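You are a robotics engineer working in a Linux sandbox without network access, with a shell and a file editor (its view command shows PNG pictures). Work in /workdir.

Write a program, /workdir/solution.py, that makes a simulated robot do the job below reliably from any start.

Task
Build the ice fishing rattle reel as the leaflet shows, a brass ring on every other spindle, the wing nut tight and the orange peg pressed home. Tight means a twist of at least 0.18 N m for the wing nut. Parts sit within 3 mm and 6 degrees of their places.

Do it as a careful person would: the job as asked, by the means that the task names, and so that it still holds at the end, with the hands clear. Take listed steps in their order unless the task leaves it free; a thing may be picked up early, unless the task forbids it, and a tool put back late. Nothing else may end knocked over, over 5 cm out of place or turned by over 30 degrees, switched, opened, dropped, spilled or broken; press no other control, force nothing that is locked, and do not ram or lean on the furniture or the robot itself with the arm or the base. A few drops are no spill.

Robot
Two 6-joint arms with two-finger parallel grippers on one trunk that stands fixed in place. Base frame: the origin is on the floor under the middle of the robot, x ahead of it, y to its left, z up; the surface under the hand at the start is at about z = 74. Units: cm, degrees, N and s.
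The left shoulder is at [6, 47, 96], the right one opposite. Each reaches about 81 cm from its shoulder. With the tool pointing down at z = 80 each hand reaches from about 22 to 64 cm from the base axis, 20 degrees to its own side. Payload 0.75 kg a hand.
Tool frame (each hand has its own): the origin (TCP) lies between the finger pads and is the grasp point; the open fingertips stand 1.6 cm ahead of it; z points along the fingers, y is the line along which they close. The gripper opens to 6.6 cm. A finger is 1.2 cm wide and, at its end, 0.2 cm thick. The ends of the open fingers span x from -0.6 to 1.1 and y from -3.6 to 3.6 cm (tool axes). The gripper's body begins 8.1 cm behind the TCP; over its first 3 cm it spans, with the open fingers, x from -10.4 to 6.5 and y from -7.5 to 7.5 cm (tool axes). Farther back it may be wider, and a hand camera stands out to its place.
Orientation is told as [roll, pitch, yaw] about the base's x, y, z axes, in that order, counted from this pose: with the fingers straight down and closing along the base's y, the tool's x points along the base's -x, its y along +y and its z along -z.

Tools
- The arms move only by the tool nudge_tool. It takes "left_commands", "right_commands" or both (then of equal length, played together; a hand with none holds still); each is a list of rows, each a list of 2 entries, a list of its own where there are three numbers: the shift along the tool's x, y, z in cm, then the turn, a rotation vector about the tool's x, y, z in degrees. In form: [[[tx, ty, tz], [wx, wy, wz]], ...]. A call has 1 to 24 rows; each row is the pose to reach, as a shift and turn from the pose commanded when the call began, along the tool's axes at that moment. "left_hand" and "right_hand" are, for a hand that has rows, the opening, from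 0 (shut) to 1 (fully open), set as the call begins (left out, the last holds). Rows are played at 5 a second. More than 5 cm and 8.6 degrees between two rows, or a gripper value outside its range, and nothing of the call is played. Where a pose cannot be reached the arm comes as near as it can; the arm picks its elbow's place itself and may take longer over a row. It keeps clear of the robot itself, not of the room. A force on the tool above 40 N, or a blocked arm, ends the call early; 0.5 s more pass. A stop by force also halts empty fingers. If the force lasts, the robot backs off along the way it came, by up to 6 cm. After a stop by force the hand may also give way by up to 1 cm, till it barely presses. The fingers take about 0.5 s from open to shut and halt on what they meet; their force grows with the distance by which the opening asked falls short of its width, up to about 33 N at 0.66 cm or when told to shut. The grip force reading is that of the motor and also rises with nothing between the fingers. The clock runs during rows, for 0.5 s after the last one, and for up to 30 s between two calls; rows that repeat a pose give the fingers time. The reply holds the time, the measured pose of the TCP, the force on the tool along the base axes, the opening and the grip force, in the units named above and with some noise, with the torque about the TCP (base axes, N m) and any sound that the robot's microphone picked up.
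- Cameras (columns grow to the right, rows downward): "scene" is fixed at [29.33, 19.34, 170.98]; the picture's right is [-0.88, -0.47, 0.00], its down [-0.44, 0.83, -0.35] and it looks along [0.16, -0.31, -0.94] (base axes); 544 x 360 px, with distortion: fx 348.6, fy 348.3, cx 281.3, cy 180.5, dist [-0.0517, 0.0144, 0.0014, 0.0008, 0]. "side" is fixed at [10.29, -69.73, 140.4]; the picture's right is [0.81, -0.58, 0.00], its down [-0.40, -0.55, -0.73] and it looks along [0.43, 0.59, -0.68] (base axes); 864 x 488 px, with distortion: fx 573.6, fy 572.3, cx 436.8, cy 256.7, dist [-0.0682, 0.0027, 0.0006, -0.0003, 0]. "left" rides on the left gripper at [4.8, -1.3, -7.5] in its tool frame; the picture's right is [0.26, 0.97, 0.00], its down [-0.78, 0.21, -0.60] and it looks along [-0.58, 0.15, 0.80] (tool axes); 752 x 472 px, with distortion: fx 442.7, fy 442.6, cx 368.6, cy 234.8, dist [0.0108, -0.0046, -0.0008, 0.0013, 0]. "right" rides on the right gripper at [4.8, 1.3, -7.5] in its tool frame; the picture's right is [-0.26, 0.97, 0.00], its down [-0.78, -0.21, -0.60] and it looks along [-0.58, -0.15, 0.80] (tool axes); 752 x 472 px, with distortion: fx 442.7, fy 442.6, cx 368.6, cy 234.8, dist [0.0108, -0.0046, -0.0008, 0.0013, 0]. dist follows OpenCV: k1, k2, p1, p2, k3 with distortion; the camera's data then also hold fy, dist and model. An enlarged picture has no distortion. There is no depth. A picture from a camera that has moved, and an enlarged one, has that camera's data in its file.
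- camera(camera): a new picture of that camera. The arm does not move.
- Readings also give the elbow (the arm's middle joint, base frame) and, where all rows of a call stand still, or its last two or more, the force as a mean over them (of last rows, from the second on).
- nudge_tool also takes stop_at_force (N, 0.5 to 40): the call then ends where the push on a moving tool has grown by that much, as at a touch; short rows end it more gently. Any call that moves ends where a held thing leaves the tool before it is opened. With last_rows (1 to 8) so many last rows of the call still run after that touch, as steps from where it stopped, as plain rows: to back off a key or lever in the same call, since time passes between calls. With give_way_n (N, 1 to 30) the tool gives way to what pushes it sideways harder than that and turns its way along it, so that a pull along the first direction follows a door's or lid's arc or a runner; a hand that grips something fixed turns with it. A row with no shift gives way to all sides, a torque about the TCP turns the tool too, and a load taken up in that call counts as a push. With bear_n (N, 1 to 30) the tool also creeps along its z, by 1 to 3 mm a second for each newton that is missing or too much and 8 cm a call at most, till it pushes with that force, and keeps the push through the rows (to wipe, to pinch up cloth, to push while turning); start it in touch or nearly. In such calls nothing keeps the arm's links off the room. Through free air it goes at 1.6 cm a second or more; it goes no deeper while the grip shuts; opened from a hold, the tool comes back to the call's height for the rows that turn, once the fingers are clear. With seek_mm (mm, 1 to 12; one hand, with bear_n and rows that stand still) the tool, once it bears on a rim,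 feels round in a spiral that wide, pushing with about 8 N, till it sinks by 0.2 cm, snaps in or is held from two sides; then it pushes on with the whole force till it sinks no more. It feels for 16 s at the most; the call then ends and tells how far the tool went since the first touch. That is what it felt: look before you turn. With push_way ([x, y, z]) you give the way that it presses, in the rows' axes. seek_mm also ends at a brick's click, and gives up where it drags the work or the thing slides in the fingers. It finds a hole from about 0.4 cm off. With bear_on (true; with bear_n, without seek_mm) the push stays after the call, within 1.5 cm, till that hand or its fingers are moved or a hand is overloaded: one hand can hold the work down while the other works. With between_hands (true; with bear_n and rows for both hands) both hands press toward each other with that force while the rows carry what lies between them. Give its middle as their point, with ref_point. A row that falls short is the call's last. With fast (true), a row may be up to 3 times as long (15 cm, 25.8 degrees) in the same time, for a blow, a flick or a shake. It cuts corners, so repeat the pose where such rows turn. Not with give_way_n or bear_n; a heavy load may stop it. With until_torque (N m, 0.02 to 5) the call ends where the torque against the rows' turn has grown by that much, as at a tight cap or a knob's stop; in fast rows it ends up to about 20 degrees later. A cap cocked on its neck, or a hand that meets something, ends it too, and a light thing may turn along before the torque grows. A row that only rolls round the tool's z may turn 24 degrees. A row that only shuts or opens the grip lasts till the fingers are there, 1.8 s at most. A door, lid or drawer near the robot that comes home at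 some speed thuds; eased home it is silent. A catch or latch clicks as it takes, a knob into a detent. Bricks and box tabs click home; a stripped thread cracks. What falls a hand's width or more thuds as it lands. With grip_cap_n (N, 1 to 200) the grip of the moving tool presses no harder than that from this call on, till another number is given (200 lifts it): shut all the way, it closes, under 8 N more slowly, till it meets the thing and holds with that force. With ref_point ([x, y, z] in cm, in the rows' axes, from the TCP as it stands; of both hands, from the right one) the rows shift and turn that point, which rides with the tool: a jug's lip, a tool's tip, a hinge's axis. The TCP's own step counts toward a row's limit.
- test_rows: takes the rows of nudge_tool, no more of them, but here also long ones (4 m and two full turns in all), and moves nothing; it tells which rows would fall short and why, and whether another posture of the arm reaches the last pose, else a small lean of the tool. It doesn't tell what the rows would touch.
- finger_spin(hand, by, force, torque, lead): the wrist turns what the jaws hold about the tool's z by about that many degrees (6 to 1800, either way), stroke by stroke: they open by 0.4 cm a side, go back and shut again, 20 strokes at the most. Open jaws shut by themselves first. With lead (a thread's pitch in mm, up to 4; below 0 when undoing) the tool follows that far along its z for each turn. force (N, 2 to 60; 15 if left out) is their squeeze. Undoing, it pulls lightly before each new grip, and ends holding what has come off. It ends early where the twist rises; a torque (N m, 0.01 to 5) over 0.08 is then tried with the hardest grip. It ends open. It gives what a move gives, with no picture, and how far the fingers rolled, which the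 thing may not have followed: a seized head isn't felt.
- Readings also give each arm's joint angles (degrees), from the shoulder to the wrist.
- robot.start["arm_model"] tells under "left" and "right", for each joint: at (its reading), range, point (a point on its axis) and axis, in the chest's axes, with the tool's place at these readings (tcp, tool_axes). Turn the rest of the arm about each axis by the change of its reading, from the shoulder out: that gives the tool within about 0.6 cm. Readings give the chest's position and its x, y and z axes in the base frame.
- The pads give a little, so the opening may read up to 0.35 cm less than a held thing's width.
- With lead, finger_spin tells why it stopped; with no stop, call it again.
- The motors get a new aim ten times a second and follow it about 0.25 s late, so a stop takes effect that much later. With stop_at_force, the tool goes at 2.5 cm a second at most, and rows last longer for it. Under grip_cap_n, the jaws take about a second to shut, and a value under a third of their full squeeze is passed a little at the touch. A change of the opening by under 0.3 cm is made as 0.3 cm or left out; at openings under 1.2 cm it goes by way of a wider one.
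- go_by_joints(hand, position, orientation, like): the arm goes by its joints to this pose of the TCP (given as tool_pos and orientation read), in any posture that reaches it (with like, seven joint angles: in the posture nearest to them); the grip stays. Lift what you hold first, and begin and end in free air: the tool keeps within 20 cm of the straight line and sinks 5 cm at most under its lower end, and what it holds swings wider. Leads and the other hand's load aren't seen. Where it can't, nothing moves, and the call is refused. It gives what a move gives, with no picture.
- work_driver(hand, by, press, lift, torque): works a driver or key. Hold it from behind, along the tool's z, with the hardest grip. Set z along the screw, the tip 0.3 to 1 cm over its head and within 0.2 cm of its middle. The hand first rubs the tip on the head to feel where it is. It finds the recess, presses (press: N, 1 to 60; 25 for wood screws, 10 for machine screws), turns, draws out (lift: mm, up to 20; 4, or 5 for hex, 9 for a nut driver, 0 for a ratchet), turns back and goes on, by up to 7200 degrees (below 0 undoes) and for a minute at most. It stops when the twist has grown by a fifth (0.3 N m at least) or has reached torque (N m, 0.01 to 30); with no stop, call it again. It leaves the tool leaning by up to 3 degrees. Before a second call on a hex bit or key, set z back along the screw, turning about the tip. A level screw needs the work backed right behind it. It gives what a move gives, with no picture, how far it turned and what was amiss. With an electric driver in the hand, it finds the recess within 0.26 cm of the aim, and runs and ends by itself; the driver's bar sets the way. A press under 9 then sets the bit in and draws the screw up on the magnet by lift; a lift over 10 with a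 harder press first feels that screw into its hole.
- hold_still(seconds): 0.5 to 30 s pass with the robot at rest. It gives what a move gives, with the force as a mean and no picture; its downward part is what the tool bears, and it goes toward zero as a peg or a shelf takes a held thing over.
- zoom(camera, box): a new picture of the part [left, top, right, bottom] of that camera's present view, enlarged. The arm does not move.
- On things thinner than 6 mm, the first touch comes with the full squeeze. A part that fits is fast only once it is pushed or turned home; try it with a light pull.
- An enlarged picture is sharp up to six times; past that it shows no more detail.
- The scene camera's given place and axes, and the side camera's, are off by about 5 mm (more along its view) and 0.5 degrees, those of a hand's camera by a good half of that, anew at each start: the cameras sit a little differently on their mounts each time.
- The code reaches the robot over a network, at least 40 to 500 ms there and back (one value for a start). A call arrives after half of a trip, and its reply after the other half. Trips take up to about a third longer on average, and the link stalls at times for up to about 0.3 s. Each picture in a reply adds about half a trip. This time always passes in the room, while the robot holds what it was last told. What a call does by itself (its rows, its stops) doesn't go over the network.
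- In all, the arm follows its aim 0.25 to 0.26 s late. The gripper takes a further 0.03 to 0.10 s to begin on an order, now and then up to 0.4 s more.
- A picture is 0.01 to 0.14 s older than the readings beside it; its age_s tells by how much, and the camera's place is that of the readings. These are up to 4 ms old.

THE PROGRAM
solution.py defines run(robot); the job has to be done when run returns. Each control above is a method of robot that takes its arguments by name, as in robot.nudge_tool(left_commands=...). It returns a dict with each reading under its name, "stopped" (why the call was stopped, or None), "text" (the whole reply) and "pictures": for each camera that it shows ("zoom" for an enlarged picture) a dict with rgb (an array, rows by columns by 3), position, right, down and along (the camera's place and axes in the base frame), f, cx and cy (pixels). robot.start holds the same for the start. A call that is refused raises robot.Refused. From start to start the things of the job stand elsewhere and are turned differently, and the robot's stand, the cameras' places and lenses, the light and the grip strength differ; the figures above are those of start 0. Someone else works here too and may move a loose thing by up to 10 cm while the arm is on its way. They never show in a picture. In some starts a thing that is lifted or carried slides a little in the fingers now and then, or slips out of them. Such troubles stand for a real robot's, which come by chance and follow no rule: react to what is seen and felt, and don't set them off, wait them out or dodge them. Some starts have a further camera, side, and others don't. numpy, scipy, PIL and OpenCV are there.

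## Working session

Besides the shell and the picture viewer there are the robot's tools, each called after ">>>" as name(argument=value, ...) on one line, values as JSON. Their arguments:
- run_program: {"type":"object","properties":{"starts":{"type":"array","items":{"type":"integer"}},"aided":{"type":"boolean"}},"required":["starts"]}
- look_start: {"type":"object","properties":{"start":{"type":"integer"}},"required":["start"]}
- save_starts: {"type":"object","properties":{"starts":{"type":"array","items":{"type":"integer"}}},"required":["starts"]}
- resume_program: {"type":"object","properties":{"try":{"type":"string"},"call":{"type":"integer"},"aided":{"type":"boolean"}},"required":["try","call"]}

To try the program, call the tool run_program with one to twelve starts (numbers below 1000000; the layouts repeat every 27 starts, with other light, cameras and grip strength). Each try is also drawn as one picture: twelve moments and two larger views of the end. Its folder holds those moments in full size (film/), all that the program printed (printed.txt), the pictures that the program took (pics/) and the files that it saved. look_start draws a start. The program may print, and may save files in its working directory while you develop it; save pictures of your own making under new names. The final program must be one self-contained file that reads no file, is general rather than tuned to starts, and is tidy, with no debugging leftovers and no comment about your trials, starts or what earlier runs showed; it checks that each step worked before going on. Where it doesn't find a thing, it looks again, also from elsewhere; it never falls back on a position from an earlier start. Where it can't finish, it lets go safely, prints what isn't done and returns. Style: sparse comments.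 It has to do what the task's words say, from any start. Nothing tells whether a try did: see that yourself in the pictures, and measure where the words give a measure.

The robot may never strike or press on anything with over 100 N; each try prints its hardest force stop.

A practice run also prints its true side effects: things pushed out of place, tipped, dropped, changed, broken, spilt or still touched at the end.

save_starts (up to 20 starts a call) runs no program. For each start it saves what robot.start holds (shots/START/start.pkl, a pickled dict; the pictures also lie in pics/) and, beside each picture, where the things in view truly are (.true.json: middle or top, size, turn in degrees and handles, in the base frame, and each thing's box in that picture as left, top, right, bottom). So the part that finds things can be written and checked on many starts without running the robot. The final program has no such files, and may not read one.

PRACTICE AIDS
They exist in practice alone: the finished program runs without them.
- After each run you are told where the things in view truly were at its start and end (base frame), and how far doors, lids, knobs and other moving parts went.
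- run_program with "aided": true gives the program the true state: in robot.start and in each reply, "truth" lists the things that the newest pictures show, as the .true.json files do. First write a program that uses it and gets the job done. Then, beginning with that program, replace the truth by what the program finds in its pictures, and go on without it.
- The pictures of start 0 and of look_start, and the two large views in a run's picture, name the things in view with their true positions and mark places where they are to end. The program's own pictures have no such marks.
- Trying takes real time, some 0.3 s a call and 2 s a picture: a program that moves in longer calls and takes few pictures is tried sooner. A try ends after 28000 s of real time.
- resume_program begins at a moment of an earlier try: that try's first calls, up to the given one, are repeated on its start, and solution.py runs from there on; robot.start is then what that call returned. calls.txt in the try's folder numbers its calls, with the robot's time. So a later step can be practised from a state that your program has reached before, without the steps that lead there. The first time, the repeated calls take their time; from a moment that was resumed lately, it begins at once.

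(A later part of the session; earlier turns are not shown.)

>>> run_program(starts=[339,340,341,342,343,344,345,346,347,348,349,350])

```text
start 339: the program ran to its end; ended at 884 s after 396 calls; force stops 0; side effects: none; picture: runs/056_start339/film.png
truly, at the start (base frame, cm): reel arm middle [47.9, -2.7, 80.5], turned -143.0 degrees; nylon spacer middle [65.6, 18.6, 74.6], turned 145.0 degrees; reel disc middle [32.9, 26.2, 75.2], turned 59.0 degrees; reel disc middle [52.5, 34.9, 75.2], turned -163.0 degrees; hub sleeve middle [55.4, 14.4, 75.6], turned 102.0 degrees; cage spindle middle [54.3, -18.2, 78.5], turned -107.0 degrees; cage spindle middle [58.5, -19.5, 78.5], turned -107.0 degrees; cage spindle middle [53.2, -22.1, 78.5], turned -107.0 degrees; cage spindle middle [57.4, -23.3, 78.5], turned -107.0 degrees; cage spindle middle [52.0, -25.9, 78.5], turned -107.0 degrees; cage spindle middle [56.2, -27.2, 78.5], turned -107.0 degrees; rattle ring middle [42.5, -28.4, 74.6], turned -132.0 degrees; rattle ring middle [31.5, -3.9, 74.6], turned 160.0 degrees; rattle ring middle [45.2, -21.6, 74.6], turned -116.0 degrees; drag washer middle [31.7, -22.1, 76.2], turned -91.0 degrees; steel collar middle [31.6, -26.6, 76.2], turned -91.0 degrees
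truly, at the end (base frame, cm): reel arm middle [35.5, -10.5, 80.5], turned -145.0 degrees; nylon spacer middle [40.4, -7.1, 76.6], turned 108.0 degrees; reel disc middle [40.4, -7.1, 78.4], turned 122.0 degrees; reel disc middle [40.4, -7.1, 83.9], turned -178.0 degrees; hub sleeve middle [40.3, -7.1, 81.2], turned 111.0 degrees; cage spindle middle [42.7, -10.8, 80.5], turned -69.0 degrees; cage spindle middle [38.3, -11.0, 80.5], turned -93.0 degrees; cage spindle middle [44.8, -6.9, 80.5], turned -133.0 degrees; cage spindle middle [35.9, -7.2, 80.5], turned -88.0 degrees; cage spindle middle [42.4, -3.1, 80.5], turned -90.0 degrees; rattle ring middle [38.3, -10.9, 78.8], turned -114.0 degrees; rattle ring middle [44.7, -6.8, 78.8], turned 147.0 degrees; rattle ring middle [38.0, -3.3, 78.8], turned -32.0 degrees; drag washer middle [40.4, -7.1, 85.3], turned -148.0 degrees; steel collar middle [40.4, -7.1, 85.8], turned -111.0 degrees; wing nut middle [40.3, -7.1, 87.1], turned -39.0 degrees
  tight [0.01, 0.06, 0.14, 0.16, 0.16, 0.21, 0.17, 0.17, 0.17, 0.19, 0.23, 0.22, 0.48]
The rattle reel is built.  t 884 calls 396 pics 74

start 340: the program ran to its end; ended at 1002 s after 446 calls; force stops 0; side effects: none; picture: runs/056_start340/film.png
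truly, at the start (base frame, cm): reel arm middle [46.9, -5.9, 80.5], turned 93.0 degrees; nylon spacer middle [26.7, 14.8, 74.6], turned -154.0 degrees; reel disc middle [41.7, 20.9, 75.2], turned -7.0 degrees; reel disc middle [59.6, 15.2, 75.2], turned 94.0 degrees; hub sleeve middle [26.0, 3.6, 75.6], turned -144.0 degrees; cage spindle middle [41.9, -23.4, 78.5], turned -68.0 degrees; cage spindle middle [45.9, -21.7, 78.5], turned -68.0 degrees; cage spindle middle [43.3, -27.1, 78.5], turned -68.0 degrees; cage spindle middle [47.4, -25.5, 78.5], turned -68.0 degrees; cage spindle middle [44.8, -30.8, 78.5], turned -68.0 degrees; cage spindle middle [48.9, -29.2, 78.5], turned -68.0 degrees; rattle ring middle [63.0, 3.9, 74.6], turned 72.0 degrees; rattle ring middle [61.0, -18.3, 74.6], turned -69.0 degrees; rattle ring middle [58.1, -12.0, 74.6], turned 49.0 degrees; drag washer middle [33.3, -18.3, 76.2], turned -103.0 degrees; steel collar middle [32.3, -22.7, 76.2], turned -103.0 degrees
truly, at the end (base frame, cm): reel arm middle [42.6, -5.0, 80.5], turned 95.0 degrees; nylon spacer middle [43.2, -10.9, 76.6], turned -61.0 degrees; reel disc middle [43.1, -10.9, 83.9], turned 74.0 degrees; reel disc middle [43.1, -10.9, 78.4], turned 74.0 degrees; hub sleeve middle [43.2, -10.9, 81.2], turned 109.0 degrees; cage spindle middle [46.2, -14.1, 80.5], turned -118.0 degrees; cage spindle middle [38.9, -11.9, 80.5], turned -74.0 degrees; cage spindle middle [44.3, -6.6, 80.5], turned -13.0 degrees; cage spindle middle [41.9, -15.1, 80.5], turned -61.0 degrees; cage spindle middle [47.4, -9.8, 80.5], turned -75.0 degrees; cage spindle middle [40.1, -7.7, 80.5], turned -95.0 degrees; rattle ring middle [42.0, -15.0, 78.8], turned -79.0 degrees; rattle ring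 middle [40.1, -7.7, 78.8], turned -132.0 degrees; rattle ring middle [47.4, -9.9, 78.8], turned 17.0 degrees; drag washer middle [43.1, -10.9, 85.3], turned -158.0 degrees; steel collar middle [43.1, -10.9, 85.8], turned -144.0 degrees
  tight [0.1, 0.09, 0.19, 0.19, 0.19, 0.21, 0.23, 0.24, 0.09, 0.12, 0.14, 0.15, 0.11, 0.14, 0.13, 0.17, 0.15, 0.2, 0.21, 0.18, 0.21, 0.21, 0.17, 0.19,
The rattle reel is built.  t 1002 calls 446 pics 77

start 341: the program ran to its end; ended at 1002 s after 455 calls; force stops 0; side effects: none; picture: runs/056_start341/film.png
truly, at the start (base frame, cm): reel arm middle [51.3, -0.8, 80.5], turned -9.0 degrees; nylon spacer middle [36.1, 10.4, 74.6], turned 26.0 degrees; reel disc middle [32.6, 27.1, 75.2], turned 81.0 degrees; reel disc middle [58.2, 26.8, 75.2], turned 133.0 degrees; hub sleeve middle [59.2, 9.3, 75.6], turned -178.0 degrees; cage spindle middle [54.1, -19.2, 78.5], turned -67.0 degrees; cage spindle middle [58.1, -17.4, 78.5], turned -67.0 degrees; cage spindle middle [55.7, -22.8, 78.5], turned -67.0 degrees; cage spindle middle [59.7, -21.1, 78.5], turned -67.0 degrees; cage spindle middle [57.2, -26.5, 78.5], turned -67.0 degrees; cage spindle middle [61.3, -24.8, 78.5], turned -67.0 degrees; rattle ring middle [31.6, 0.7, 74.6], turned 149.0 degrees; rattle ring middle [35.3, -10.0, 74.6], turned -176.0 degrees; rattle ring middle [44.8, -16.4, 74.6], turned 81.0 degrees; drag washer middle [31.6, -16.5, 76.2], turned -99.0 degrees; steel collar middle [30.9, -20.9, 76.2], turned -99.0 degrees
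truly, at the end (base frame, cm): reel arm middle [35.5, -2.1, 80.5], turned -10.0 degrees; reel disc middle [29.8, -1.1, 78.4], turned 4.0 degrees; reel disc middle [29.8, -1.1, 83.9], turned 64.0 degrees; hub sleeve middle [29.7, -1.1, 81.2], turned 172.0 degrees; cage spindle middle [27.4, 2.6, 80.5], turned 47.0 degrees; cage spindle middle [27.8, -5.1, 80.5], turned -27.0 degrees; cage spindle middle [34.2, -0.8, 80.5], turned -82.0 degrees; cage spindle middle [25.4, -1.4, 80.5], turned -15.0 degrees; cage spindle middle [31.7, 2.9, 80.5], turned -25.0 degrees; cage spindle middle [32.2, -4.8, 80.5], turned -27.0 degrees; rattle ring middle [25.5, -1.3, 78.8], turned 107.0 degrees; rattle ring middle [31.7, 3.0, 78.8], turned -178.0 degrees; rattle ring middle [32.3, -4.7, 78.8], turned 172.0 degrees; drag washer middle [29.8, -1.1, 85.3], turned -166.0 degrees; steel collar middle [29.8, -1.1, 85.8], turned -108.0 degrees; wing nut middle [29.7, -1.1, 87.0], turned -63.0 degrees
the reel arm is not where it was; looking again
  not tight [0.07, -0.04, 0.11, 0.09, 0.1, 0.1, 0.12, 0.13, 0.12, 0.17, 0.17, 0.13, 0.15, 0.19, 0.17, 0.18, 0.16, 0.2, 0.2, 0.23, 0.12, 0.21, 0.19, 0.
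  tight [0.06, 0.04, 0.13, 0.21, 0.21, 0.24, 0.25, 0.56]
The rattle reel is built.  t 1002 calls 455 pics 80

start 342: the program ran to its end; ended at 987 s after 447 calls; force stops 0; side effects: none; picture: runs/056_start342/film.png
truly, at the start (base frame, cm): reel arm middle [47.1, 8.0, 80.5], turned 96.0 degrees; nylon spacer middle [36.8, 25.3, 74.6], turned -8.0 degrees; reel disc middle [35.6, 39.6, 75.2], turned -58.0 degrees; reel disc middle [55.5, 43.5, 75.2], turned 95.0 degrees; hub sleeve middle [51.4, 28.0, 75.6], turned -126.0 degrees; cage spindle middle [55.3, -12.8, 78.5], turned -89.0 degrees; cage spindle middle [59.7, -12.8, 78.5], turned -89.0 degrees; cage spindle middle [55.3, -16.8, 78.5], turned -89.0 degrees; cage spindle middle [59.7, -16.8, 78.5], turned -89.0 degrees; cage spindle middle [55.4, -20.8, 78.5], turned -89.0 degrees; cage spindle middle [59.8, -20.8, 78.5], turned -89.0 degrees; rattle ring middle [31.6, 19.0, 74.6], turned -178.0 degrees; rattle ring middle [36.3, 15.6, 74.6], turned 169.0 degrees; rattle ring middle [49.1, -31.7, 74.6], turned -19.0 degrees; drag washer middle [29.6, -5.9, 76.2], turned -67.0 degrees; steel collar middle [31.4, -10.0, 76.2], turned -67.0 degrees
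truly, at the end (base frame, cm): reel arm middle [34.5, 3.4, 80.5], turned -18.0 degrees; nylon spacer middle [29.0, 5.2, 76.6], turned 140.0 degrees; reel disc middle [29.0, 5.2, 78.4], turned 178.0 degrees; reel disc middle [29.0, 5.2, 84.0], turned 58.0 degrees; hub sleeve middle [29.0, 5.2, 81.2], turned -164.0 degrees; cage spindle middle [24.6, 5.4, 80.5], turned -41.0 degrees; cage spindle middle [26.6, 1.5, 80.5], turned -11.0 degrees; cage spindle middle [26.9, 9.1, 80.5], turned -13.0 degrees; cage spindle middle [31.0, 1.3, 80.5], turned -66.0 degrees; cage spindle middle [31.3, 8.9, 80.5], turned -65.0 degrees; cage spindle middle [33.4, 5.0, 80.5], turned -21.0 degrees; rattle ring middle [26.6, 1.4, 78.8], turned 134.0 degrees; rattle ring middle [33.4, 4.9, 78.8], turned -104.0 degrees; rattle ring middle [27.0, 9.0, 78.8], turned 40.0 degrees; drag washer middle [29.0, 5.2, 85.3], turned -129.0 degrees; steel collar middle [29.0, 5.2, 85.8], turned -127.0 degrees
   t 421.0 heard: thud stopped in row 9 (left hand): the held thing left the tool; the commanded pose is now the measured one
the ring slipped out of the fingers; looking again
  tight [0.07, 0.05, 0.16, 0.2, 0.17, 0.11, 0.24, 0.22, 0.26, 0.31, 0.29, 0.32, 0.35, 0.39, 0.43]
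The rattle reel is built.  t 987 calls 447 pics 80

start 343: the program ran to its end; ended at 1099 s after 426 calls; force stops 0; side effects: none; picture: runs/056_start343/film.png
truly, at the start (base frame, cm): reel arm middle [45.5, -1.2, 80.5], turned -176.0 degrees; nylon spacer middle [31.7, 15.0, 74.6], turned 122.0 degrees; reel disc middle [34.7, 27.8, 75.2], turned -89.0 degrees; reel disc middle [52.3, 16.7, 75.2], turned -145.0 degrees; hub sleeve middle [22.5, 4.7, 75.6], turned 76.0 degrees; cage spindle middle [45.0, -25.5, 78.5], turned -112.0 degrees; cage spindle middle [49.1, -27.1, 78.5], turned -112.0 degrees; cage spindle middle [43.6, -29.2, 78.5], turned -112.0 degrees; cage spindle middle [47.6, -30.8, 78.5], turned -112.0 degrees; cage spindle middle [42.1, -32.9, 78.5], turned -112.0 degrees; cage spindle middle [46.2, -34.5, 78.5], turned -112.0 degrees; rattle ring middle [23.2, -6.1, 74.6], turned 149.0 degrees; rattle ring middle [45.3, -17.3, 74.6], turned -91.0 degrees; rattle ring middle [61.4, -23.0, 74.6], turned 30.0 degrees; drag washer middle [26.7, -11.4, 76.2], turned -96.0 degrees; steel collar middle [26.2, -15.9, 76.2], turned -96.0 degrees
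truly, at the end (base frame, cm): reel arm middle [35.1, 2.3, 80.5], turned -132.0 degrees; nylon spacer middle [39.0, 6.6, 76.6], turned 93.0 degrees; reel disc middle [39.0, 6.6, 84.0], turned -105.0 degrees; reel disc middle [39.0, 6.6, 78.4], turned -165.0 degrees; hub sleeve middle [39.0, 6.6, 81.2], turned -164.0 degrees; cage spindle middle [42.1, 3.4, 80.5], turned -27.0 degrees; cage spindle middle [37.8, 2.3, 80.5], turned -88.0 degrees; cage spindle middle [43.2, 7.7, 80.5], turned 14.0 degrees; cage spindle middle [34.8, 5.4, 80.5], turned -28.0 degrees; cage spindle middle [40.1, 10.8, 80.5], turned -2.0 degrees; cage spindle middle [35.9, 9.7, 80.5], turned -44.0 degrees; rattle ring middle [43.3, 7.7, 78.8], turned 165.0 degrees; rattle ring middle [37.8, 2.4, 78.8], turned -46.0 degrees; rattle ring middle [36.0, 9.6, 78.8], turned 45.0 degrees; drag washer middle [39.0, 6.5, 85.4], turned 1.0 degrees; steel collar middle [39.0, 6.6, 85.8], turned -120.0 degrees
  tight [0.14, 0.08, 0.11, 0.19, 0.23, 0.25, 0.26, 0.25, 0.26, 0.25, 0.19, 0.15, 0.27, 0.31, 0.3, 0.35, 0.35, 0.4, 0.45]
The rattle reel is built.  t 1099 calls 426 pics 79

start 344: the program ran to its end; ended at 1077 s after 496 calls; force stops 0; side effects: none; picture: runs/056_start344/film.png
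truly, at the start (base frame, cm): reel arm middle [43.0, 9.1, 80.5], turned -90.0 degrees; nylon spacer middle [30.4, 5.2, 74.6], turned -35.0 degrees; reel disc middle [35.8, 32.1, 75.2], turned -139.0 degrees; reel disc middle [57.4, 33.5, 75.2], turned -11.0 degrees; hub sleeve middle [25.3, 7.6, 75.6], turned -44.0 degrees; cage spindle middle [46.2, -11.6, 78.5], turned -84.0 degrees; cage spindle middle [50.5, -11.2, 78.5], turned -84.0 degrees; cage spindle middle [46.5, -15.6, 78.5], turned -84.0 degrees; cage spindle middle [50.9, -15.2, 78.5], turned -84.0 degrees; cage spindle middle [46.9, -19.6, 78.5], turned -84.0 degrees; cage spindle middle [51.3, -19.1, 78.5], turned -84.0 degrees; rattle ring middle [25.5, 2.4, 74.6], turned -94.0 degrees; rattle ring middle [58.9, -22.1, 74.6], turned 155.0 degrees; rattle ring middle [48.5, -29.9, 74.6], turned 172.0 degrees; drag washer middle [35.8, -9.3, 76.2], turned -99.0 degrees; steel collar middle [35.0, -13.7, 76.2], turned -99.0 degrees
truly, at the end (base frame, cm): reel arm middle [41.2, 6.9, 80.5], turned 15.0 degrees; nylon spacer middle [35.5, 5.4, 76.6], turned -39.0 degrees; reel disc middle [35.5, 5.4, 78.4], turned 148.0 degrees; reel disc middle [35.5, 5.4, 84.0], turned -92.0 degrees; hub sleeve middle [35.5, 5.4, 81.2], turned -124.0 degrees; cage spindle middle [31.7, 7.8, 80.5], turned -108.0 degrees; cage spindle middle [35.3, 1.0, 80.5], turned -62.0 degrees; cage spindle middle [35.6, 9.9, 80.5], turned -64.0 degrees; cage spindle middle [31.6, 3.4, 80.5], turned -64.0 degrees; cage spindle middle [39.4, 7.5, 80.5], turned -121.0 degrees; cage spindle middle [39.2, 3.1, 80.5], turned -25.0 degrees; rattle ring middle [35.5, 9.9, 78.8], turned -20.0 degrees; rattle ring middle [39.1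, 3.2, 78.8], turned -132.0 degrees; rattle ring middle [31.5, 3.4, 78.8], turned -161.0 degrees; drag washer middle [35.5, 5.4, 85.4], turned -107.0 degrees; steel collar middle [35.5, 5.4, 85.8], turned -137.0 degrees
the disc slipped out of the fingers; looking again
  tight [0.15, 0.1, 0.18, 0.22, 0.18, 0.27, 0.23, 0.23, 0.15, 0.27, 0.28, 0.33, 0.36, 0.39, 0.42]
The rattle reel is built.  t 1077 calls 496 pics 90

start 345: the program ran to its end; ended at 1117 s after 435 calls; force stops 0; side effects: none; picture: runs/056_start345/film.png
truly, at the start (base frame, cm): reel arm middle [41.2, 2.9, 80.5], turned -174.0 degrees; nylon spacer middle [28.7, -13.1, 74.6], turned -30.0 degrees; reel disc middle [38.9, 17.8, 75.2], turned -89.0 degrees; reel disc middle [53.7, 23.1, 75.2], turned 99.0 degrees; hub sleeve middle [25.0, 3.2, 75.6], turned -147.0 degrees; cage spindle middle [42.1, -19.7, 78.5], turned -99.0 degrees; cage spindle middle [46.4, -20.4, 78.5], turned -99.0 degrees; cage spindle middle [41.5, -23.6, 78.5], turned -99.0 degrees; cage spindle middle [45.8, -24.3, 78.5], turned -99.0 degrees; cage spindle middle [40.8, -27.6, 78.5], turned -99.0 degrees; cage spindle middle [45.2, -28.3, 78.5], turned -99.0 degrees; rattle ring middle [28.2, -17.9, 74.6], turned -6.0 degrees; rattle ring middle [44.3, -12.8, 74.6], turned -154.0 degrees; rattle ring middle [25.6, -45.4, 74.6], turned -120.0 degrees; drag washer middle [23.1, -22.6, 76.2], turned -91.0 degrees; steel collar middle [23.0, -27.1, 76.2], turned -91.0 degrees
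truly, at the end (base frame, cm): reel arm middle [37.9, -3.5, 80.5], turned -92.0 degrees; nylon spacer middle [38.2, 2.4, 76.6], turned -52.0 degrees; reel disc middle [38.1, 2.4, 78.4], turned -95.0 degrees; reel disc middle [38.1, 2.4, 84.0], turned 85.0 degrees; hub sleeve middle [38.2, 2.3, 81.2], turned -167.0 degrees; cage spindle middle [41.7, -0.1, 80.5], turned -81.0 degrees; cage spindle middle [37.8, -2.0, 80.5], turned -82.0 degrees; cage spindle middle [42.1, 4.3, 80.5], turned -153.0 degrees; cage spindle middle [34.2, 0.5, 80.5], turned -63.0 degrees; cage spindle middle [38.5, 6.8, 80.5], turned -94.0 degrees; cage spindle middle [34.5, 4.9, 80.5], turned -141.0 degrees; rattle ring middle [42.1, 4.3, 78.8], turned -41.0 degrees; rattle ring middle [34.5, 4.9, 78.8], turned 140.0 degrees; rattle ring middle [37.8, -2.1, 78.8], turned 174.0 degrees; drag washer middle [38.1, 2.4, 85.3], turned 147.0 degrees; steel collar middle [38.1, 2.4, 85.8], turned 146.0 degrees
  tight [0.1, 0.09, 0.13, 0.18, 0.19, 0.23, 0.2, 0.23, 0.25, 0.29, 0.32, 0.34, 0.37, 0.36, 0.42, 0.43]
The rattle reel is built.  t 1117 calls 435 pics 79

start 346: the program ran to its end; ended at 1030 s after 438 calls; force stops 0; side effects: none; picture: runs/056_start346/film.png
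truly, at the start (base frame, cm): reel arm middle [55.8, -7.5, 80.5], turned 121.0 degrees; nylon spacer middle [49.0, 16.0, 74.6], turned 59.0 degrees; reel disc middle [37.3, 28.4, 75.2], turned 9.0 degrees; reel disc middle [65.1, 22.4, 75.2], turned -66.0 degrees; hub sleeve middle [33.9, 15.7, 75.6], turned 16.0 degrees; cage spindle middle [50.6, -25.0, 78.5], turned -119.0 degrees; cage spindle middle [54.5, -27.1, 78.5], turned -119.0 degrees; cage spindle middle [48.7, -28.4, 78.5], turned -119.0 degrees; cage spindle middle [52.5, -30.6, 78.5], turned -119.0 degrees; cage spindle middle [46.7, -31.9, 78.5], turned -119.0 degrees; cage spindle middle [50.6, -34.1, 78.5], turned -119.0 degrees; rattle ring middle [34.0, -13.2, 74.6], turned -45.0 degrees; rattle ring middle [36.2, -40.0, 74.6], turned 156.0 degrees; rattle ring middle [55.5, -41.6, 74.6], turned 75.0 degrees; drag washer middle [34.0, -24.6, 76.2], turned -66.0 degrees; steel collar middle [35.9, -28.7, 76.2], turned -66.0 degrees
truly, at the end (base frame, cm): reel arm middle [37.3, -1.1, 80.5], turned 123.0 degrees; nylon spacer middle [40.6, -6.0, 76.6], turned -13.0 degrees; reel disc middle [40.6, -6.0, 78.4], turned -106.0 degrees; reel disc middle [40.6, -6.0, 84.0], turned -107.0 degrees; hub sleeve middle [40.5, -6.0, 81.2], turned -76.0 degrees; cage spindle middle [36.3, -7.0, 80.5], turned -93.0 degrees; cage spindle middle [39.3, -10.2, 80.5], turned -90.0 degrees; cage spindle middle [37.6, -2.8, 80.5], turned -156.0 degrees; cage spindle middle [43.6, -9.2, 80.5], turned -40.0 degrees; cage spindle middle [41.8, -1.8, 80.5], turned -66.0 degrees; cage spindle middle [44.8, -5.0, 80.5], turned -118.0 degrees; rattle ring middle [44.8, -4.8, 78.8], turned -47.0 degrees; rattle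 ring middle [37.7, -2.8, 78.8], turned -130.0 degrees; rattle ring middle [39.4, -10.1, 78.8], turned 176.0 degrees; drag washer middle [40.6, -6.0, 85.3], turned 47.0 degrees; steel collar middle [40.6, -6.0, 85.8], turned -5.0 degrees
  tight [0.13, 0.12, 0.16, 0.2, 0.17, 0.2, 0.22, 0.28, 0.23, 0.31, 0.31, 0.34, 0.36, 0.37, 0.32, 0.43]
   t 949.2 heard: thud stopped in row 23 (left hand): the held thing left the tool; the commanded pose is now the measured one
the peg slipped out of the fingers; looking again
The rattle reel is built.  t 1030 calls 438 pics 78

start 347: the program ran to its end; ended at 1154 s after 432 calls; force stops 0; side effects: none; picture: runs/056_start347/film.png
truly, at the start (base frame, cm): reel arm middle [46.5, -1.4, 80.5], turned 178.0 degrees; nylon spacer middle [38.2, 8.2, 74.6], turned 40.0 degrees; reel disc middle [38.2, 22.7, 75.2], turned 43.0 degrees; reel disc middle [52.7, 40.1, 75.2], turned -174.0 degrees; hub sleeve middle [39.1, 40.9, 75.6], turned -152.0 degrees; cage spindle middle [45.7, -12.0, 78.5], turned -93.0 degrees; cage spindle middle [50.1, -12.2, 78.5], turned -93.0 degrees; cage spindle middle [45.5, -16.0, 78.5], turned -93.0 degrees; cage spindle middle [49.9, -16.2, 78.5], turned -93.0 degrees; cage spindle middle [45.3, -20.0, 78.5], turned -93.0 degrees; cage spindle middle [49.7, -20.2, 78.5], turned -93.0 degrees; rattle ring middle [37.3, -18.8, 74.6], turned 83.0 degrees; rattle ring middle [55.4, -14.2, 74.6], turned -18.0 degrees; rattle ring middle [46.4, -28.1, 74.6], turned 54.0 degrees; drag washer middle [30.7, -2.7, 76.2], turned -104.0 degrees; steel collar middle [29.7, -7.1, 76.2], turned -104.0 degrees
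truly, at the end (base frame, cm): reel arm middle [40.4, 0.7, 80.5], turned -81.0 degrees; nylon spacer middle [39.5, 6.5, 76.6], turned 55.0 degrees; reel disc middle [39.5, 6.5, 78.4], turned 57.0 degrees; reel disc middle [39.5, 6.5, 84.0], turned 116.0 degrees; hub sleeve middle [39.5, 6.5, 81.2], turned 175.0 degrees; cage spindle middle [35.1, 6.8, 80.5], turned -78.0 degrees; cage spindle middle [37.0, 2.8, 80.5], turned -80.0 degrees; cage spindle middle [37.6, 10.4, 80.5], turned -66.0 degrees; cage spindle middle [41.5, 2.5, 80.5], turned -67.0 degrees; cage spindle middle [41.9, 10.1, 80.5], turned -20.0 degrees; cage spindle middle [43.9, 6.1, 80.5], turned 12.0 degrees; rattle ring middle [35.2, 6.8, 78.8], turned -8.0 degrees; drag washer middle [39.5, 6.5, 85.4], turned -143.0 degrees; steel collar middle [39.5, 6.4, 85.8], turned -129.0 degrees; wing nut middle [39.5, 6.5, 87.1], turned 138.0 degrees; line guide peg middle [41.7, -8.2, 77.2], turned -89.0 degrees
  tight [0.16, 0.09, 0.14, 0.2, 0.22, 0.2, 0.29, 0.24, 0.22, 0.15, 0.29, 0.29, 0.34, 0.32, 0.39, 0.38]
The rattle reel is built.  t 1154 calls 432 pics 80

start 348: the program ran to its end; ended at 1077 s after 480 calls; force stops 0; side effects: none; picture: runs/056_start348/film.png
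truly, at the start (base frame, cm): reel arm middle [47.4, 7.2, 80.5], turned 180.0 degrees; nylon spacer middle [28.6, 28.6, 74.6], turned 98.0 degrees; reel disc middle [49.7, 44.8, 75.2], turned -80.0 degrees; reel disc middle [53.7, 28.1, 75.2], turned -173.0 degrees; hub sleeve middle [41.2, 17.1, 75.6], turned -129.0 degrees; cage spindle middle [53.5, -7.6, 78.5], turned -123.0 degrees; cage spindle middle [57.2, -10.0, 78.5], turned -123.0 degrees; cage spindle middle [51.3, -10.9, 78.5], turned -123.0 degrees; cage spindle middle [55.0, -13.3, 78.5], turned -123.0 degrees; cage spindle middle [49.1, -14.3, 78.5], turned -123.0 degrees; cage spindle middle [52.8, -16.7, 78.5], turned -123.0 degrees; rattle ring middle [43.4, -14.7, 74.6], turned -1.0 degrees; rattle ring middle [47.6, -23.4, 74.6], turned 12.0 degrees; rattle ring middle [24.8, 3.9, 74.6], turned -69.0 degrees; drag washer middle [37.7, -2.8, 76.2], turned -102.0 degrees; steel collar middle [36.8, -7.3, 76.2], turned -102.0 degrees
truly, at the end (base frame, cm): reel arm middle [38.5, 13.5, 80.5], turned 104.0 degrees; nylon spacer middle [40.0, 7.9, 76.6], turned 97.0 degrees; reel disc middle [39.9, 7.9, 84.0], turned -151.0 degrees; reel disc middle [39.9, 7.8, 78.4], turned 149.0 degrees; hub sleeve middle [40.0, 7.8, 81.2], turned -160.0 degrees; cage spindle middle [39.9, 3.4, 80.5], turned -121.0 degrees; cage spindle middle [36.1, 5.8, 80.5], turned -124.0 degrees; cage spindle middle [43.6, 5.6, 80.5], turned -89.0 degrees; cage spindle middle [36.2, 10.1, 80.5], turned -121.0 degrees; cage spindle middle [43.7, 10.0, 80.5], turned -90.0 degrees; cage spindle middle [40.0, 12.3, 80.5], turned 141.0 degrees; rattle ring middle [43.6, 5.7, 78.8], turned 74.0 degrees; rattle ring middle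 [39.9, 12.2, 78.8], turned 161.0 degrees; rattle ring middle [36.1, 5.8, 78.8], turned 18.0 degrees; drag washer middle [39.9, 7.9, 85.4], turned -151.0 degrees; steel collar middle [39.9, 7.9, 85.8], turned -137.0 degrees
the fingers did not close on the wing nut; looking again
there is no way to put the wing nut on; looking again
  tight [0.15, 0.09, 0.15, 0.2, 0.24, 0.23, 0.27, 0.2, 0.2, 0.29, 0.3, 0.3, 0.37, 0.37]
The rattle reel is built.  t 1077 calls 480 pics 88

start 349: the program ran to its end; ended at 906 s after 416 calls; force stops 0; side effects: none; picture: runs/056_start349/film.png
truly, at the start (base frame, cm): reel arm middle [40.1, -1.3, 80.5], turned 89.0 degrees; nylon spacer middle [32.6, 12.9, 74.6], turned 7.0 degrees; reel disc middle [34.5, 26.2, 75.2], turned -108.0 degrees; reel disc middle [59.0, 29.6, 75.2], turned -174.0 degrees; hub sleeve middle [25.3, -5.3, 75.6], turned 24.0 degrees; cage spindle middle [42.0, -24.5, 78.5], turned -94.0 degrees; cage spindle middle [46.4, -24.8, 78.5], turned -94.0 degrees; cage spindle middle [41.7, -28.5, 78.5], turned -94.0 degrees; cage spindle middle [46.1, -28.8, 78.5], turned -94.0 degrees; cage spindle middle [41.4, -32.4, 78.5], turned -94.0 degrees; cage spindle middle [45.7, -32.8, 78.5], turned -94.0 degrees; rattle ring middle [51.4, -6.3, 74.6], turned 43.0 degrees; rattle ring middle [52.4, -24.1, 74.6], turned -144.0 degrees; rattle ring middle [38.5, -38.2, 74.6], turned 111.0 degrees; drag washer middle [35.2, -17.3, 76.2], turned -90.0 degrees; steel collar middle [35.2, -21.8, 76.2], turned -90.0 degrees
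truly, at the end (base frame, cm): reel arm middle [39.1, -2.8, 80.5], turned 102.0 degrees; nylon spacer middle [40.3, -8.5, 76.6], turned -104.0 degrees; reel disc middle [40.3, -8.5, 78.4], turned -36.0 degrees; reel disc middle [40.2, -8.5, 84.0], turned -156.0 degrees; hub sleeve middle [40.3, -8.5, 81.2], turned 95.0 degrees; cage spindle middle [36.7, -6.0, 80.5], turned -113.0 degrees; cage spindle middle [36.2, -10.3, 80.5], turned -81.0 degrees; cage spindle middle [40.7, -4.1, 80.5], turned -36.0 degrees; cage spindle middle [39.8, -12.9, 80.5], turned -78.0 degrees; cage spindle middle [44.3, -6.7, 80.5], turned -96.0 degrees; cage spindle middle [43.8, -11.1, 80.5], turned -4.0 degrees; rattle ring middle [36.3, -10.3, 78.8], turned 83.0 degrees; rattle ring middle [40.7, -4.2, 78.8], turned -58.0 degrees; rattle ring middle [43.7, -11.1, 78.8], turned 74.0 degrees; drag washer middle [40.2, -8.5, 85.4], turned -125.0 degrees; steel collar middle [40.3, -8.5, 85.8], turned -109.0 degrees
  tight [0.15, 0.06, 0.13, 0.17, 0.2, 0.22, 0.28, 0.24, 0.31, 0.25, 0.28, 0.33, 0.33, 0.35, 0.41, 0.39]
The rattle reel is built.  t 906 calls 416 pics 76

start 350: the program ran to its end; ended at 986 s after 435 calls; force stops 0; side effects: none; picture: runs/056_start350/film.png
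truly, at the start (base frame, cm): reel arm middle [54.4, 11.0, 80.5], turned -90.0 degrees; nylon spacer middle [54.9, -4.7, 74.6], turned 106.0 degrees; reel disc middle [46.7, 35.0, 75.2], turned 178.0 degrees; reel disc middle [63.6, 35.8, 75.2], turned 102.0 degrees; hub sleeve middle [39.3, -5.7, 75.6], turned 109.0 degrees; cage spindle middle [55.9, -11.8, 78.5], turned -77.0 degrees; cage spindle middle [60.2, -10.7, 78.5], turned -77.0 degrees; cage spindle middle [56.8, -15.7, 78.5], turned -77.0 degrees; cage spindle middle [61.1, -14.6, 78.5], turned -77.0 degrees; cage spindle middle [57.8, -19.5, 78.5], turned -77.0 degrees; cage spindle middle [62.0, -18.5, 78.5], turned -77.0 degrees; rattle ring middle [47.1, -26.5, 74.6], turned 33.0 degrees; rattle ring middle [41.8, 8.6, 74.6], turned -127.0 degrees; rattle ring middle [43.3, 1.0, 74.6], turned 94.0 degrees; drag washer middle [48.6, -5.4, 76.2], turned -98.0 degrees; steel collar middle [47.9, -9.8, 76.2], turned -98.0 degrees
truly, at the end (base frame, cm): reel arm middle [36.2, -14.5, 80.5], turned -89.0 degrees; nylon spacer middle [36.0, -8.7, 76.6], turned -132.0 degrees; reel disc middle [36.0, -8.7, 78.4], turned 72.0 degrees; reel disc middle [36.0, -8.6, 84.0], turned 72.0 degrees; hub sleeve middle [36.0, -8.7, 81.2], turned 76.0 degrees; cage spindle middle [33.1, -5.3, 80.5], turned -95.0 degrees; cage spindle middle [34.6, -12.8, 80.5], turned -11.0 degrees; cage spindle middle [40.3, -7.7, 80.5], turned 31.0 degrees; cage spindle middle [31.7, -9.5, 80.5], turned -96.0 degrees; cage spindle middle [37.4, -4.4, 80.5], turned -33.0 degrees; cage spindle middle [38.9, -11.9, 80.5], turned -30.0 degrees; rattle ring middle [31.7, -9.6, 78.8], turned 15.0 degrees; rattle ring middle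 [38.8, -11.8, 78.8], turned -54.0 degrees; rattle ring middle [37.4, -4.5, 78.8], turned 59.0 degrees; drag washer middle [36.0, -8.6, 85.4], turned -104.0 degrees; steel collar middle [36.0, -8.6, 85.8], turned -139.0 degrees
the sleeve is not where it was; looking again
  tight [0.14, 0.15, 0.18, 0.23, 0.24, 0.23, 0.26, 0.32, 0.23, 0.35, 0.35, 0.33, 0.44, 0.49]
The rattle reel is built.  t 986 calls 435 pics 80
```

```bash
cd /workdir; ls; ls runs | tail -30; wc -l src/*.py; cat mk.sh; cat exp.py; cat final.py
```

```text
__pycache__
a1.py
a2.py
c1.py
c2.py
c3.py
d1.py
d2.py
d3.py
d4.py
dev.py
e1.py
e2.py
e3.py
e4.py
e5.py
e6.py
e7.py
ed.py
exp.py
exp_1to9.py
exp_drop.py
exp_e.py
exp_far.py
exp_full.py
exp_id.py
exp_nut.py
exp_nut2.py
exp_p.py
exp_roll.py
exp_slip.py
exp_thin.py
exp_tmp.py
final.py
g1.py
g2.py
g3.py
g4.py
h1.py
h2.py
lay.py
lg.sh
lib.py
m1.py
m2.py
m3.py
m4.py
m5.py
m6.py
m7.py
m8.py
m9.py
mfit.py
mk.sh
mkover.py
mont.py
over
p1.py
p2.py
p3.py
p4.py
pics
plot.py
redo.py
runs
s1.py
s2.py
shots
showlog.py
showmoves.py
sim.py
slides.py
solution.py
src
src_ctx10
src_ctx4
src_ctx6
src_ctx8
src_ctx9
start0
t0.py
t1.py
t2.py
t3.py
t4.py
t5.py
t6.py
t7.py
t8.py
v
052_start304
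052_start309
052_start318
053_start304
053_start318
054_start327
054_start328
054_start329
054_start330
054_start331
054_start332
054_start333
054_start334
054_start335
054_start336
054_start337
054_start338
055_start313
056_start339
056_start340
056_start341
056_start342
056_start343
056_start344
056_start345
056_start346
056_start347
056_start348
056_start349
056_start350
   123 src/10_geom.py
   155 src/20_models.py
    79 src/25_parts.py
   145 src/30_vision.py
   181 src/35_filter.py
   223 src/40_arm.py
    90 src/50_bench.py
   199 src/55_survey.py
   269 src/60_plan.py
   300 src/70_moves.py
   162 src/75_hunt.py
   511 src/80_job.py
    13 src/90_run.py
    93 src/kin0.py
   105 src/vis0.py
  2648 total
#!/bin/bash
cd /workdir; cat src/[0-9]*.py dev.py ${1:-exp.py} > solution.py; python -m py_compile solution.py && echo ok
final_run = run
def run(robot):
    import traceback
    log = open('log.txt', 'w'); out = sys.stdout; brief = []
    class Tee:
        def write(s, x): log.write(x); log.flush(); brief.append(x)
        def flush(s): pass
    sys.stdout = Tee(); robot = Counting(robot)
    try:
        RESUME(robot) if 'RESUME' in globals() else final_run(robot)
    except Exception:
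        print('CRASH', traceback.format_exc()[-900:])
    finally:
        sys.stdout = out
    pickle.dump({k: LOG[k] for k in ('move', 'seen')}, open('LOG.pkl', 'wb'))
    text = ''.join(brief); lines = text.split('\n')
    keep = [l for l in lines if any(w in l for w in ('looking again', 'Stopped', 'built', 'thud', 'crack', 'tight', 'TRUE'))]
    print('\n'.join(l[:LOG.get("wide",150)] for l in keep[-LOG.get('keep',8):]), text[text.index('CRASH'):] if 'CRASH' in text else '', f't {LOG.get("t", 0):.0f} calls {robot.n} pics {LOG["n"]}')
"""Builds the tidy file: src without the TRACE lines."""
import ast,glob,re,sys
text=''.join(open(f).read().rstrip('\n')+'\n\n\n' for f in sorted(glob.glob('/workdir/src/[0-9]*.py')))
lines=[l for l in text.split('\n') if not l.lstrip().startswith('TRACE(')]
text=re.sub(r'\n{4,}','\n\n\n','\n'.join(lines)).rstrip('\n')+'\n'
ast.parse(text)
assert 'TRACE' not in text and 'LOG' not in text
open(sys.argv[1] if len(sys.argv)>1 else '/workdir/solution.py','w').write(text)
print(text.count('\n'),'lines; longest',max(map(len,text.split('\n'))))
```

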